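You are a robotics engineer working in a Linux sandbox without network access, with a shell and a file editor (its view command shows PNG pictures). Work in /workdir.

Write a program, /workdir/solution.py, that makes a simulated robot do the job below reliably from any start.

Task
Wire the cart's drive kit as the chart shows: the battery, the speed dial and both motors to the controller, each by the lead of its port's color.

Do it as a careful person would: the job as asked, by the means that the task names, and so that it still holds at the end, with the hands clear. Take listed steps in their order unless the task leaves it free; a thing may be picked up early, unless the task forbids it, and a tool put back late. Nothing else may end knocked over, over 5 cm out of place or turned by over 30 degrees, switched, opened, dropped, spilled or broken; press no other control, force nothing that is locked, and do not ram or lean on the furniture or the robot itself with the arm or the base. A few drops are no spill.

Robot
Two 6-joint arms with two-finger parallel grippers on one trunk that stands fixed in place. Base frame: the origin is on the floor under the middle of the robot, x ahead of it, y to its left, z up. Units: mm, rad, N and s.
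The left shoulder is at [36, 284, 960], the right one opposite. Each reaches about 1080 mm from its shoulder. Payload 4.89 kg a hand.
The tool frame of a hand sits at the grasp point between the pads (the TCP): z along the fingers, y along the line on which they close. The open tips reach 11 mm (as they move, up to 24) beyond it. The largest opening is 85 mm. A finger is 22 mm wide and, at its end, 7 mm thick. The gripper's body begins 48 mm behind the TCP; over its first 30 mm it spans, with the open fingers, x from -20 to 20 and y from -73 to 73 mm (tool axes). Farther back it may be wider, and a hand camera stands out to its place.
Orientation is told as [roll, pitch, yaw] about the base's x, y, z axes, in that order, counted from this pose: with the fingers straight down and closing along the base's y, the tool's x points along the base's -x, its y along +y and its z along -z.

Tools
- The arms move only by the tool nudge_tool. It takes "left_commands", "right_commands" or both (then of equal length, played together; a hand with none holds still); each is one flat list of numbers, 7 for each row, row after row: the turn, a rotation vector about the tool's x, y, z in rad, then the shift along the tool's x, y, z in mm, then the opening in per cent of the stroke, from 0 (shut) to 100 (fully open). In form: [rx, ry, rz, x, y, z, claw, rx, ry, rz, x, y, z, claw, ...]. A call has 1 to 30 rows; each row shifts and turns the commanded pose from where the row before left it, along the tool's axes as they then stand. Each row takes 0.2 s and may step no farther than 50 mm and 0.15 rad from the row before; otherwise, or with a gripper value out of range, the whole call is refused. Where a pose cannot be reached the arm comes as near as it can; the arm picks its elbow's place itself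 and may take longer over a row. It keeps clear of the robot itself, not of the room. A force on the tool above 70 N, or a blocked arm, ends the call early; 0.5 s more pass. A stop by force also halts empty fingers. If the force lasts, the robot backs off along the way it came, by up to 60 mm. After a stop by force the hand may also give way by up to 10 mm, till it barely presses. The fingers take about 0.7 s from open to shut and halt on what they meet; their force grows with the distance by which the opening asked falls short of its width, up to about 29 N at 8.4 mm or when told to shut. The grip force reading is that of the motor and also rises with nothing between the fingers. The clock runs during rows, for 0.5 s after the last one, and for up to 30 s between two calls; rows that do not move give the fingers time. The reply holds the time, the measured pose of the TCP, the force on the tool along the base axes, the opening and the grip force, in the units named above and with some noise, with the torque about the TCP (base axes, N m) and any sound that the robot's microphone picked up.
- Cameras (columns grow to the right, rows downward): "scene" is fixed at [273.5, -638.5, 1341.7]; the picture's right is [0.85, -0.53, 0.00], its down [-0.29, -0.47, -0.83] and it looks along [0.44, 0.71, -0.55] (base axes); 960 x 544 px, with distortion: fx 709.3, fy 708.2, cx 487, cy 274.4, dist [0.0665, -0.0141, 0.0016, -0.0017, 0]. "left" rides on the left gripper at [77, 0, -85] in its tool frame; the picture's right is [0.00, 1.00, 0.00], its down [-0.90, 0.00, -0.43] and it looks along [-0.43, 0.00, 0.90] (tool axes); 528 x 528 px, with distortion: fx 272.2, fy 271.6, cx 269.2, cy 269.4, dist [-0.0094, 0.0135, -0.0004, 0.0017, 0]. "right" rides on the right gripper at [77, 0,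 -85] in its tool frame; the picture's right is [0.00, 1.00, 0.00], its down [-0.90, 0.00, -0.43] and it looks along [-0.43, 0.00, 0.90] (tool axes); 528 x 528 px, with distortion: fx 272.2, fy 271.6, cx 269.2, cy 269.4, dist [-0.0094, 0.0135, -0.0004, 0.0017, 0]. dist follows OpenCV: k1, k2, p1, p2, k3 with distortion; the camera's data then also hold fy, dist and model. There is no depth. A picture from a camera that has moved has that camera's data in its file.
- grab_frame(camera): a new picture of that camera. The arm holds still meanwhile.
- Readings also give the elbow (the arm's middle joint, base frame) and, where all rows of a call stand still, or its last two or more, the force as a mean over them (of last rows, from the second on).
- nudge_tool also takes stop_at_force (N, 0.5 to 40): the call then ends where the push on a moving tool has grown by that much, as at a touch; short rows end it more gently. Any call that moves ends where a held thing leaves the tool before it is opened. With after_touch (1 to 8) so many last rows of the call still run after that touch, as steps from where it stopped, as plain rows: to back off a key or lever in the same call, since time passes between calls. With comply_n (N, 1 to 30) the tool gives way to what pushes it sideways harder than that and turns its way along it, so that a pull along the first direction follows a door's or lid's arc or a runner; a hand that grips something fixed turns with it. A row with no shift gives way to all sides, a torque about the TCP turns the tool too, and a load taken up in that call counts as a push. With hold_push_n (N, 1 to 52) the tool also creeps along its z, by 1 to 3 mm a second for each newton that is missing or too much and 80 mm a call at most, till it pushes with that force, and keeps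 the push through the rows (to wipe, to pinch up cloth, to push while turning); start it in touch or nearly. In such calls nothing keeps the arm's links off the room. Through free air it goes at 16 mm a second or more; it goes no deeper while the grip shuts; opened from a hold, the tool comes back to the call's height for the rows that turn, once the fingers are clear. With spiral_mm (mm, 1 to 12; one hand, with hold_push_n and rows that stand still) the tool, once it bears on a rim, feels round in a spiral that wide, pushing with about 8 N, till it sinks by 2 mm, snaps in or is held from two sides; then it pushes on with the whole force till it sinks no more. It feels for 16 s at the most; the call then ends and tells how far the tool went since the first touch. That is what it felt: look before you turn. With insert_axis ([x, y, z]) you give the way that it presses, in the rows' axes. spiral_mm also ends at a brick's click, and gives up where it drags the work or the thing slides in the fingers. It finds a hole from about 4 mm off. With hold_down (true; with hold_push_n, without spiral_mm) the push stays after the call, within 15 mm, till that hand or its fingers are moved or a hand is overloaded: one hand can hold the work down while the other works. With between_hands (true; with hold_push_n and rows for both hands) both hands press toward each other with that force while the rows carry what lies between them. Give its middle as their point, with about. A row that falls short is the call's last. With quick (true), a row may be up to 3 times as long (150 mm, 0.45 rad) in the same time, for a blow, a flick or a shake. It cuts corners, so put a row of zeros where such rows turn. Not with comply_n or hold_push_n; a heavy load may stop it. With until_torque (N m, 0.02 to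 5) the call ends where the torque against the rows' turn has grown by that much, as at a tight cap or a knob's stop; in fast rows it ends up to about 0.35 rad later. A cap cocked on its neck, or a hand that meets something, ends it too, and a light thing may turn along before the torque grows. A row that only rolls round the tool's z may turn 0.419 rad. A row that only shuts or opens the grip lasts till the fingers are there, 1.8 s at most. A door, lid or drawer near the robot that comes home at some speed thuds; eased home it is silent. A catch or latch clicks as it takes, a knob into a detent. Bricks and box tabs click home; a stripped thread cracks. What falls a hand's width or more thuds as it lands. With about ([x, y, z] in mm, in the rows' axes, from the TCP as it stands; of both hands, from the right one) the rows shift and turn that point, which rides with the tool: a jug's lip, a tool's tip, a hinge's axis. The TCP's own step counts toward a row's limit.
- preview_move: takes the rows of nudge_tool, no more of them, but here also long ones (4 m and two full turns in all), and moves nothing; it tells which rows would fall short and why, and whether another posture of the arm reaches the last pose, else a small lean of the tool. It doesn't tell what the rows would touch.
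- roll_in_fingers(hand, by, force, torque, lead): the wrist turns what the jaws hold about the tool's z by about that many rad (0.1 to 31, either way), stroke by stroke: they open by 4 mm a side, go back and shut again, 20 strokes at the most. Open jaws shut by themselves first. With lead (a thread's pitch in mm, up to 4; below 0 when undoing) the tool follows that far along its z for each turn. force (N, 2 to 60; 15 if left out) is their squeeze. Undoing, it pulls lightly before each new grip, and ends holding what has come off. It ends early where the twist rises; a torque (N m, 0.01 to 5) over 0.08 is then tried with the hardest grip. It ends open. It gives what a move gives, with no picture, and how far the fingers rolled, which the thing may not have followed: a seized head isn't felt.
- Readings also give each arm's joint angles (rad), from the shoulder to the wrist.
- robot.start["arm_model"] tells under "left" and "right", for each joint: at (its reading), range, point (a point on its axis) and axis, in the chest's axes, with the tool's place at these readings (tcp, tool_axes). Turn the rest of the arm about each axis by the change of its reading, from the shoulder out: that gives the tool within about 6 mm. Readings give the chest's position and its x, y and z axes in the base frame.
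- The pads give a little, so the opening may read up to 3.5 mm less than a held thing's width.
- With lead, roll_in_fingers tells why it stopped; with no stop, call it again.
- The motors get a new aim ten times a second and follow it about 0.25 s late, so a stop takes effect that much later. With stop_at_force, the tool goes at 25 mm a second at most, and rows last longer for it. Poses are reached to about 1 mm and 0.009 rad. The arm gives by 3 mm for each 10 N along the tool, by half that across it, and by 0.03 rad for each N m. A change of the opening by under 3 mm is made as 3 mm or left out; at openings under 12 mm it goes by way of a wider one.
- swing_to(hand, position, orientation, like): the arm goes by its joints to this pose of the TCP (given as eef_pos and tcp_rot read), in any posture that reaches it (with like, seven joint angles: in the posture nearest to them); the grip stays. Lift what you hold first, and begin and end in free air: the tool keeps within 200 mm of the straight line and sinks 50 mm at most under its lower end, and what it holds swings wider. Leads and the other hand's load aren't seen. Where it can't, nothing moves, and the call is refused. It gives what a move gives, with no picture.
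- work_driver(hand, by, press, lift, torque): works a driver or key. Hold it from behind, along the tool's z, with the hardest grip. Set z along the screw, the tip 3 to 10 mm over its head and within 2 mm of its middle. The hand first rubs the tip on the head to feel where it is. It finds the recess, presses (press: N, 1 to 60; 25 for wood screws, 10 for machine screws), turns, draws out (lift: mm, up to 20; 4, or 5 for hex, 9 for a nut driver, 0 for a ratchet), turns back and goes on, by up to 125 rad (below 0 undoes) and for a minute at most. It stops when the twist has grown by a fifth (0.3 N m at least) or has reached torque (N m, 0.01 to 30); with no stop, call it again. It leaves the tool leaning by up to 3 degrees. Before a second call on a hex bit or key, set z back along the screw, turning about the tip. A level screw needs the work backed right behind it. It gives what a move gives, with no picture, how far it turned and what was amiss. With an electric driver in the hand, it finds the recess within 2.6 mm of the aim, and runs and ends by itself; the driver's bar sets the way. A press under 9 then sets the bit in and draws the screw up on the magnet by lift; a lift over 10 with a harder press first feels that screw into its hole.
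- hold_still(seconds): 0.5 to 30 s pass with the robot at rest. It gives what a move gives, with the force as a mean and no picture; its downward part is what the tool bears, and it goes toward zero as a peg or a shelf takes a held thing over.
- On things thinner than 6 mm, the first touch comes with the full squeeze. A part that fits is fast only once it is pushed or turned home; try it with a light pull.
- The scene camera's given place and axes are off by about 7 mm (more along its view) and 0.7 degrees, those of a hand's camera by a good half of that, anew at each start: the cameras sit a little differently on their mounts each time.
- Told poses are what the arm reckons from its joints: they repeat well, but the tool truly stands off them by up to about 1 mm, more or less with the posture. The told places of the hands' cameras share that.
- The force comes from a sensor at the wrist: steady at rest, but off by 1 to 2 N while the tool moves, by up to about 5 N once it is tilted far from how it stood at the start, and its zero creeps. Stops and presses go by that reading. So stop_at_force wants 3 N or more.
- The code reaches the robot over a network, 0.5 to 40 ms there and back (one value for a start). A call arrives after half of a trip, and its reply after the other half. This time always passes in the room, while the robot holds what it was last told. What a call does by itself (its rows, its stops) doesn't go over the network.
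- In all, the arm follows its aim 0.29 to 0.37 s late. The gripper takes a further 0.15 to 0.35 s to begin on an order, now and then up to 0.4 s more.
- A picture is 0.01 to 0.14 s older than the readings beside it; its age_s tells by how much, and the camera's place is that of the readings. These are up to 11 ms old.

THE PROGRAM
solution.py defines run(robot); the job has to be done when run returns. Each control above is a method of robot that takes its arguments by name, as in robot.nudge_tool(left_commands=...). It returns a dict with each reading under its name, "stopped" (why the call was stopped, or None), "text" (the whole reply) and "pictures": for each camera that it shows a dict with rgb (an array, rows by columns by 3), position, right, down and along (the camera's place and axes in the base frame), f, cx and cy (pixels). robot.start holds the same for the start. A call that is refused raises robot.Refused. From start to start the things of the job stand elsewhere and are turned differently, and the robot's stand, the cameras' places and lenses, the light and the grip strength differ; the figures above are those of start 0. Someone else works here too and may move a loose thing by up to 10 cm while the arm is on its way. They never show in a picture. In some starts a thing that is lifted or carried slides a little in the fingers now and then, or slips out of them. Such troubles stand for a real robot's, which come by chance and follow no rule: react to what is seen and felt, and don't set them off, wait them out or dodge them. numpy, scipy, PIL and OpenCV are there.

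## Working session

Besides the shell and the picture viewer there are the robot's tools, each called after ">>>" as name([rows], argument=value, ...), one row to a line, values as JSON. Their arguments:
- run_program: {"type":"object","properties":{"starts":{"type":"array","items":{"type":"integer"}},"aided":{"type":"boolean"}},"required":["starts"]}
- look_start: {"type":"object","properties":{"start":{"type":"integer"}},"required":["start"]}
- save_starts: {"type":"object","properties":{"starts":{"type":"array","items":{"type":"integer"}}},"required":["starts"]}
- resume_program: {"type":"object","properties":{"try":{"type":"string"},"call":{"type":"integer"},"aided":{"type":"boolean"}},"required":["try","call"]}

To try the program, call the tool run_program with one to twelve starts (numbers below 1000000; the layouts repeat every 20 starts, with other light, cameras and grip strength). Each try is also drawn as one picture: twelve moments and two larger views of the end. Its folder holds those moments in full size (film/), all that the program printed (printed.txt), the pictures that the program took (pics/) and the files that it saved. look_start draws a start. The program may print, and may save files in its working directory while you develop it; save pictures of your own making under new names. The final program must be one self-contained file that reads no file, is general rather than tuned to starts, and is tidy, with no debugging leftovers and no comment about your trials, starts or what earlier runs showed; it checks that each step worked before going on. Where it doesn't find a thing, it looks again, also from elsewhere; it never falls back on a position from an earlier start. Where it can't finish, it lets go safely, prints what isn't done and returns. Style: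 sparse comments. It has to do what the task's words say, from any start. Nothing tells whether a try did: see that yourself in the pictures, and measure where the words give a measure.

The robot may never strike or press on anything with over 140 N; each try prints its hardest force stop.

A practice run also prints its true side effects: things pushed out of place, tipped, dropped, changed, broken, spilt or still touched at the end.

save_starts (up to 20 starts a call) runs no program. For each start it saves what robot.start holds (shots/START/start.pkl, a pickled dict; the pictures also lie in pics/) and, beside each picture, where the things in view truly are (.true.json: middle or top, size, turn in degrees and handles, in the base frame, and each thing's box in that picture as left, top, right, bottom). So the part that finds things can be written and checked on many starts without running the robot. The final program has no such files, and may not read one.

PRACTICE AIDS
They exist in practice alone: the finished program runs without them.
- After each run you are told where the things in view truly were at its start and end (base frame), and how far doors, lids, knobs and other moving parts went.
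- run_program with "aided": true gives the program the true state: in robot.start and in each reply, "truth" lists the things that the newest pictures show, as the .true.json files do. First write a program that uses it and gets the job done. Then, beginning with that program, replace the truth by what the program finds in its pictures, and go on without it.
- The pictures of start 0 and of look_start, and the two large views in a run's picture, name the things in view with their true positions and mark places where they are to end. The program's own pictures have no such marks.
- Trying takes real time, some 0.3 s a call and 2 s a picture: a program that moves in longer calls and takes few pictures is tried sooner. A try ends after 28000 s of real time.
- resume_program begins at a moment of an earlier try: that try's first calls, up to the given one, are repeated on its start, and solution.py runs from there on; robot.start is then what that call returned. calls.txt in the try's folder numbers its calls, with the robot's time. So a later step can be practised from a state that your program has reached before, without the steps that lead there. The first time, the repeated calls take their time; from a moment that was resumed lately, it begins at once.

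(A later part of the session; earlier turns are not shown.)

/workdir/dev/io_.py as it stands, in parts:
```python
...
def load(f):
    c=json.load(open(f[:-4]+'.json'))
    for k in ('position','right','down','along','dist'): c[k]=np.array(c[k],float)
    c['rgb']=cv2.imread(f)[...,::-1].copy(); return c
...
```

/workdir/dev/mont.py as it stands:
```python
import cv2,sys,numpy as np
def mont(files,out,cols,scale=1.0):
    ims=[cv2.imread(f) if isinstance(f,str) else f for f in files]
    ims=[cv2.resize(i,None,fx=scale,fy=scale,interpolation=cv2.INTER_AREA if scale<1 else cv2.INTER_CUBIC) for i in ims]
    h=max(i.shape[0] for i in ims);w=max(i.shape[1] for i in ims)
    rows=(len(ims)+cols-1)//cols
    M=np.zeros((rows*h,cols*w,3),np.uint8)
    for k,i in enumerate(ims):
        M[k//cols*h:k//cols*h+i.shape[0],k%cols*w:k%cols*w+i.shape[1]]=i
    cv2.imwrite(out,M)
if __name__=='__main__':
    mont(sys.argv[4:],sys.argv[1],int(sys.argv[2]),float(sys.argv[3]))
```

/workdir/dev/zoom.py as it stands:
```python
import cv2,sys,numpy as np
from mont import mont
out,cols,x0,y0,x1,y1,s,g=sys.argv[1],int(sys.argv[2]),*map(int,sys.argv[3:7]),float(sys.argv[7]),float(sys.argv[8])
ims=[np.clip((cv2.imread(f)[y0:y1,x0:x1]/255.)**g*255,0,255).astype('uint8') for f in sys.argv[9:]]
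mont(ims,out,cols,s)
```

```bash
cd /workdir; cut -c1-130 runs/009_start0/printed.txt | head -60; ls runs/009_start0/pics | grep png | tr '\n' ' '
```

```text
view left 170 [('r', -45, 135, 62), ('y', -62, 302, 87), ('b', -119, 209, 92), ('g', -199, 215, 91)]
  red 1 left grip (-27.0, 0, -10, False) 14 False 0.0
  hover [-2.  -1.1 -0.1] -0.8 0.94
  touch True 3.8 past 1.0 [-0.4  0.3  1.1]
  gap 6.9 [-0.2  0.4  0.1]
  lay [-155.  188.    7.] 62 True 6.9 None
view left 170 [('r', -147, 192, 74), ('y', -65, 302, 87), ('b', -119, 209, 91), ('g', -199, 215, 91)]
  red 1 left grip (-3, 10, 0, False) 22 True 17.9
  hover [-2.2 -1.5 -0.1] 0.1 0.95
  touch True -0.3 past 1.1 [ 0.1 -0.1  1.2]
  gap 12.9 [0.1 0.6 0. ]
  sight [ 1.6  0.8 -0. ] -0.1 0.9 hole [-0.  -0.2  0.4] True gap 12.9 f [ 0.4 -0.2 -0.2]
  push False short -0.6 'heard: snap\n' [-1.7  0.4  0.4] stopped in row 17 (left hand): the force on the tool changed by as much a
view right -170 [('r', -132, -165, -69), ('y', -85, -121, -92), ('b', -92, -214, -92), ('g', -191, -208, -89)]
  red 0 right grip (-3, 10, 0, False) 22 True 17.9
  hover [-1.7  2.1 -0.1] -0.6 0.94
  touch True -0.2 past 1.0 [-0.6 -0.4  2.7]
  gap 12.9 [-0.5  0.8  1.4]
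  sight [2.3 0.9 0.1] -0.1 0.92 hole [ 0.   0.6 -0.1] True gap 12.9 f [-0.6  0.2  1.1]
  push False short 0.6 'heard: snap\n' [-2.7 -0.8  1.8] stopped in row 17 (right hand): the force on the tool changed by as much a
view right -170 [('y', -85, -121, -92), ('b', -92, -214, -92), ('g', -191, -207, -89)]
  yellow 0 right grip (-3, 0, -5, False) 22 False 6.4
  hover [-0.7  1.1 -0.1] 1.1 0.94
  touch False 0.4 past 1.9 [-1.  -0.8  4.4]
  gap 12.9 [-1.5  0.2  4.4]
  lay [-130. -132.    7.] -92 True 12.9 None
view right -170 [('y', -129, -134, -99), ('b', -95, -215, -91), ('g', -191, -208, -89)]
  yellow 0 right grip (-3, 10, 0, False) 22 True 17.9
  hover [-0.3  2.6 -0.1] -1.3 0.89
  touch True 0.1 past 0.7 [-0.3 -0.3  1.8]
  gap 13.2 [-0.5 -0.4  1.1]
  sight [3.2 0.8 0.2] -0.3 0.88 hole [-0.  -0.  -0.2] True gap 12.9 f [-0.8 -0.2  1.2]
  push False short -0.0 'heard: snap\n' [-2.   0.2  2.9] stopped in row 17 (right hand): the force on the tool changed by as much 
view left 170 [('y', -94, 195, 68), ('b', -122, 209, 92), ('g', -199, 216, 91)]
  yellow 1 left grip (-3, 0, 10, False) 19 False 4.5
  hover [-1.3 -0.7 -0. ] -0.9 0.94
  touch False -0.6 past 3.2 [-0.1  0.6  1.2]
  gap 13.5 [-0.3  0.4  0.3]
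  lay [-75. 128.   7.] 43 True 13.5 None
view left 170 [('y', -74, 129, 46), ('b', -122, 209, 92), ('g', -199, 216, 91)]
  no grip
view left 170 [('y', -74, 129, 45), ('b', -122, 209, 92), ('g', -199, 216, 91)]
  no grip
view left 170 [('y', -74, 129, 45), ('b', -122, 209, 92), ('g', -199, 216, 91)]
  no grip
view left 170 [('y', -74, 129, 45), ('b', -122, 209, 92), ('g', -199, 216, 91)]
  no grip
view left 170 [('y', -74, 129, 45), ('b', -122, 209, 92), ('g', -199, 216, 92)]
  no grip
view left 170 [('y', -74, 129, 45), ('b', -122, 209, 92), ('g', -199, 216, 91)]
  no grip
view left 170 [('y', -74, 129, 45), ('b', -122, 209, 92), ('g', -199, 216, 91)]
  blue 1 left grip (-3, 10, 0, False) 22 True 17.9
  hover [-1.7 -1.8 -0.1] -0.0 0.94
  touch True -0.2 past 0.8 [ 0.  -0.3  0.8]
  gap 12.9 [0.1 0.1 0.2]
  sight [0.8 0.4 0.1] 1.5 0.91 hole [0.  0.5 0.1] True gap 12.9 f [ 0.7 -0.3  0. ]
  push False short -0.6 'heard: snap\n' [-0.9 -0.3  0.5] stopped in row 17 (left hand): the force on the tool changed by as much a
view right -170 [('b', -114, -83, -75), ('g', -191, -208, -90)]
  blue 0 right grip (-3, 10, 0, False) 22 True 17.9
000_left.png 000_right.png 000_scene.png 005_left.png 007_left.png 011_right.png 013_right.png 017_left.png 019_left.png 021_left.png 024_left.png 026_left.png 028_left.png 031_left.png 035_right.png 037_right.png 039_right.png 042_right.png 044_right.png 046_right.png 049_right.png 053_left.png 056_left.png 073_left.png 077_left.png 089_left.png 101_right.png 104_right.png 115_right.png 124_right.png 127_right.png 144_right.png 147_right.png 157_right.png 168_left.png 170_left.png 187_left.png 189_left.png 191_left.png 194_left.png 196_left.png 198_left.png 200_left.png 203_left.png 214_left.png 225_right.png 228_right.png 236_right.png 245_right.png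 249_right.png 257_right.png 266_right.png 277_left.png 280_left.png 291_left.png 299_left.png 304_right.png 
```

View /workdir/runs/009_start0/film.png

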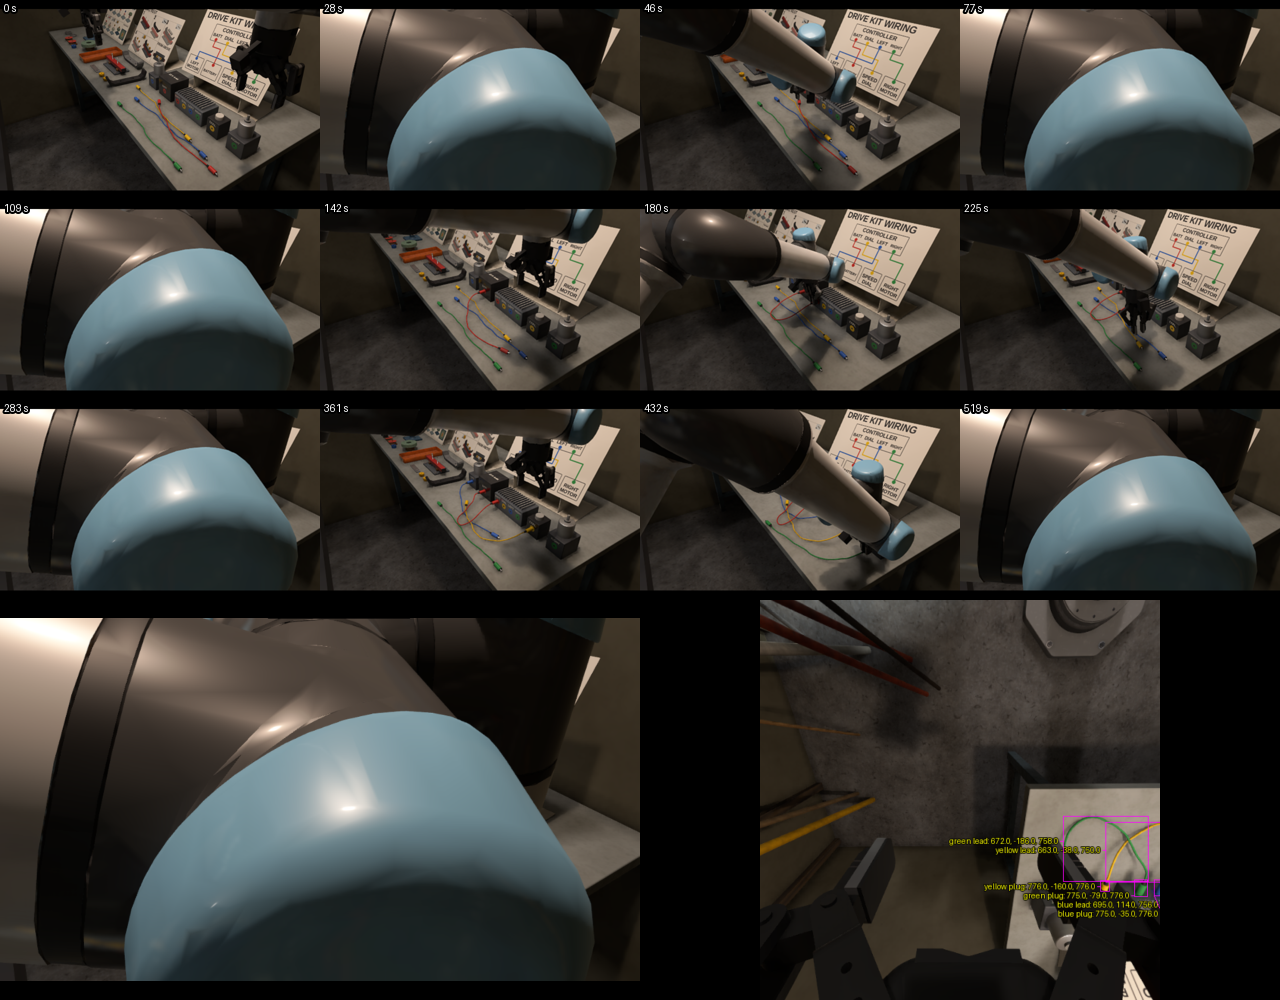

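```bash
cd /workdir && cat > dev/tops.py <<'E'
import sys,glob,json,cv2,numpy as np; sys.path[:0]=['dev']
from mont import mont
# top views of runs, turned so that the units are at the top
out=[]
args=sys.argv[1:]; sel=None
if ':' in args[-1]: sel=slice(*[int(x) if x else None for x in args.pop().split(':')])
for d in args:
    ims=[]
    for f in sorted(glob.glob(d+'/pics/*t.png'))[2:]:
        c=json.load(open(f[:-4]+'.json'))
        if c['position'][2]>1035 and c['along'][2]<-0.88:
            im=cv2.imread(f)[0:310][::-1,::-1].astype(float); im=np.clip(im*150/np.percentile(im,70),0,255).astype('uint8')
            cv2.putText(im,d.split('start')[1]+' '+f.split('/')[-1][:-4],(5,300),0,.5,(255,255,255),1); ims.append(im)
    out+=ims[sel] if sel else ims
mont(out,'v/a.jpg',4 if len(out)>6 else min(3,len(out)),.8 if len(out)>6 else 1)
E
python dev/tops.py runs/009_start0
```

```text
(no output)
```

View /workdir/v/a.jpg

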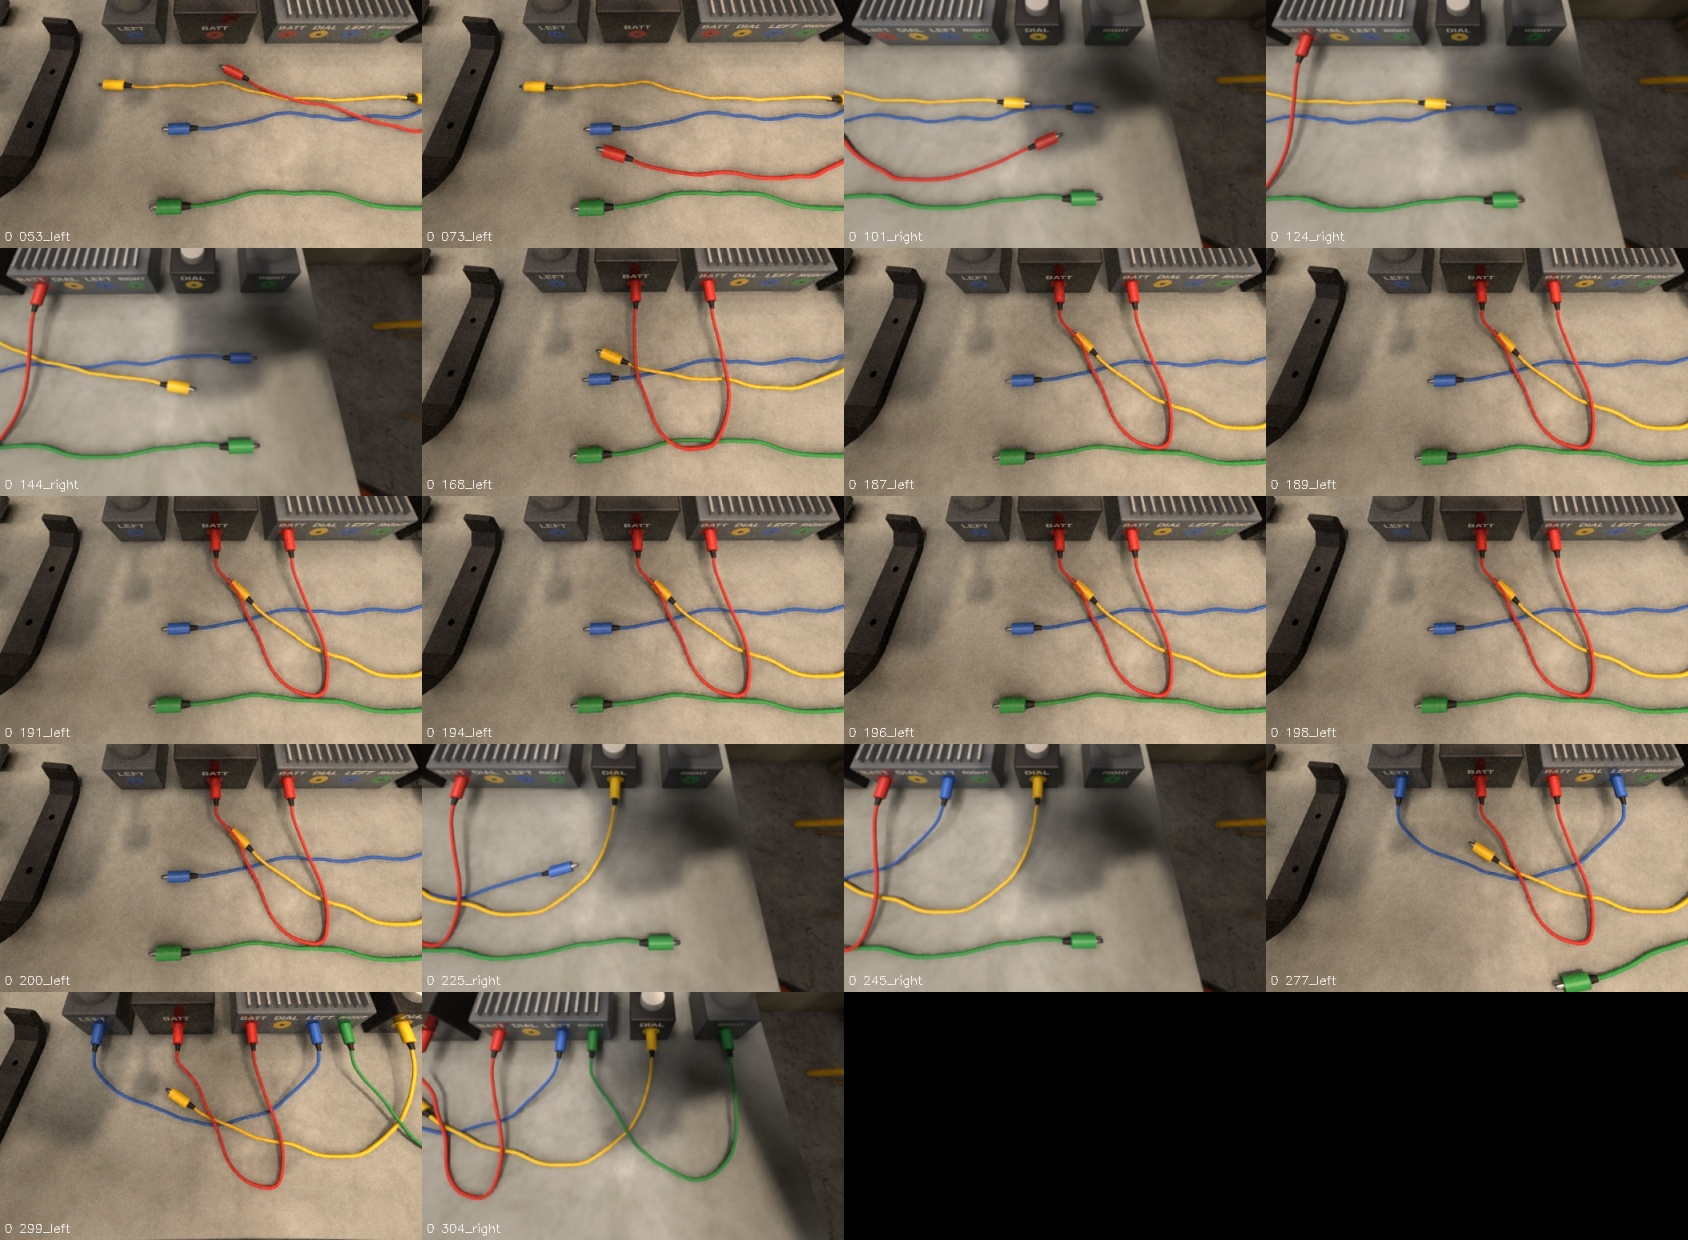

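```bash
cd /workdir && P=runs/009_start0/pics; python dev/zoom.py v/a.jpg 6 200 150 340 390 2.2 0.7 $P/077_left.png $P/104_right.png $P/147_right.png $P/170_left.png $P/228_right.png $P/249_right.png $P/089_left.png $P/115_right.png $P/157_right.png $P/214_left.png $P/257_right.png $P/291_left.png
```

```text
(no output)
```

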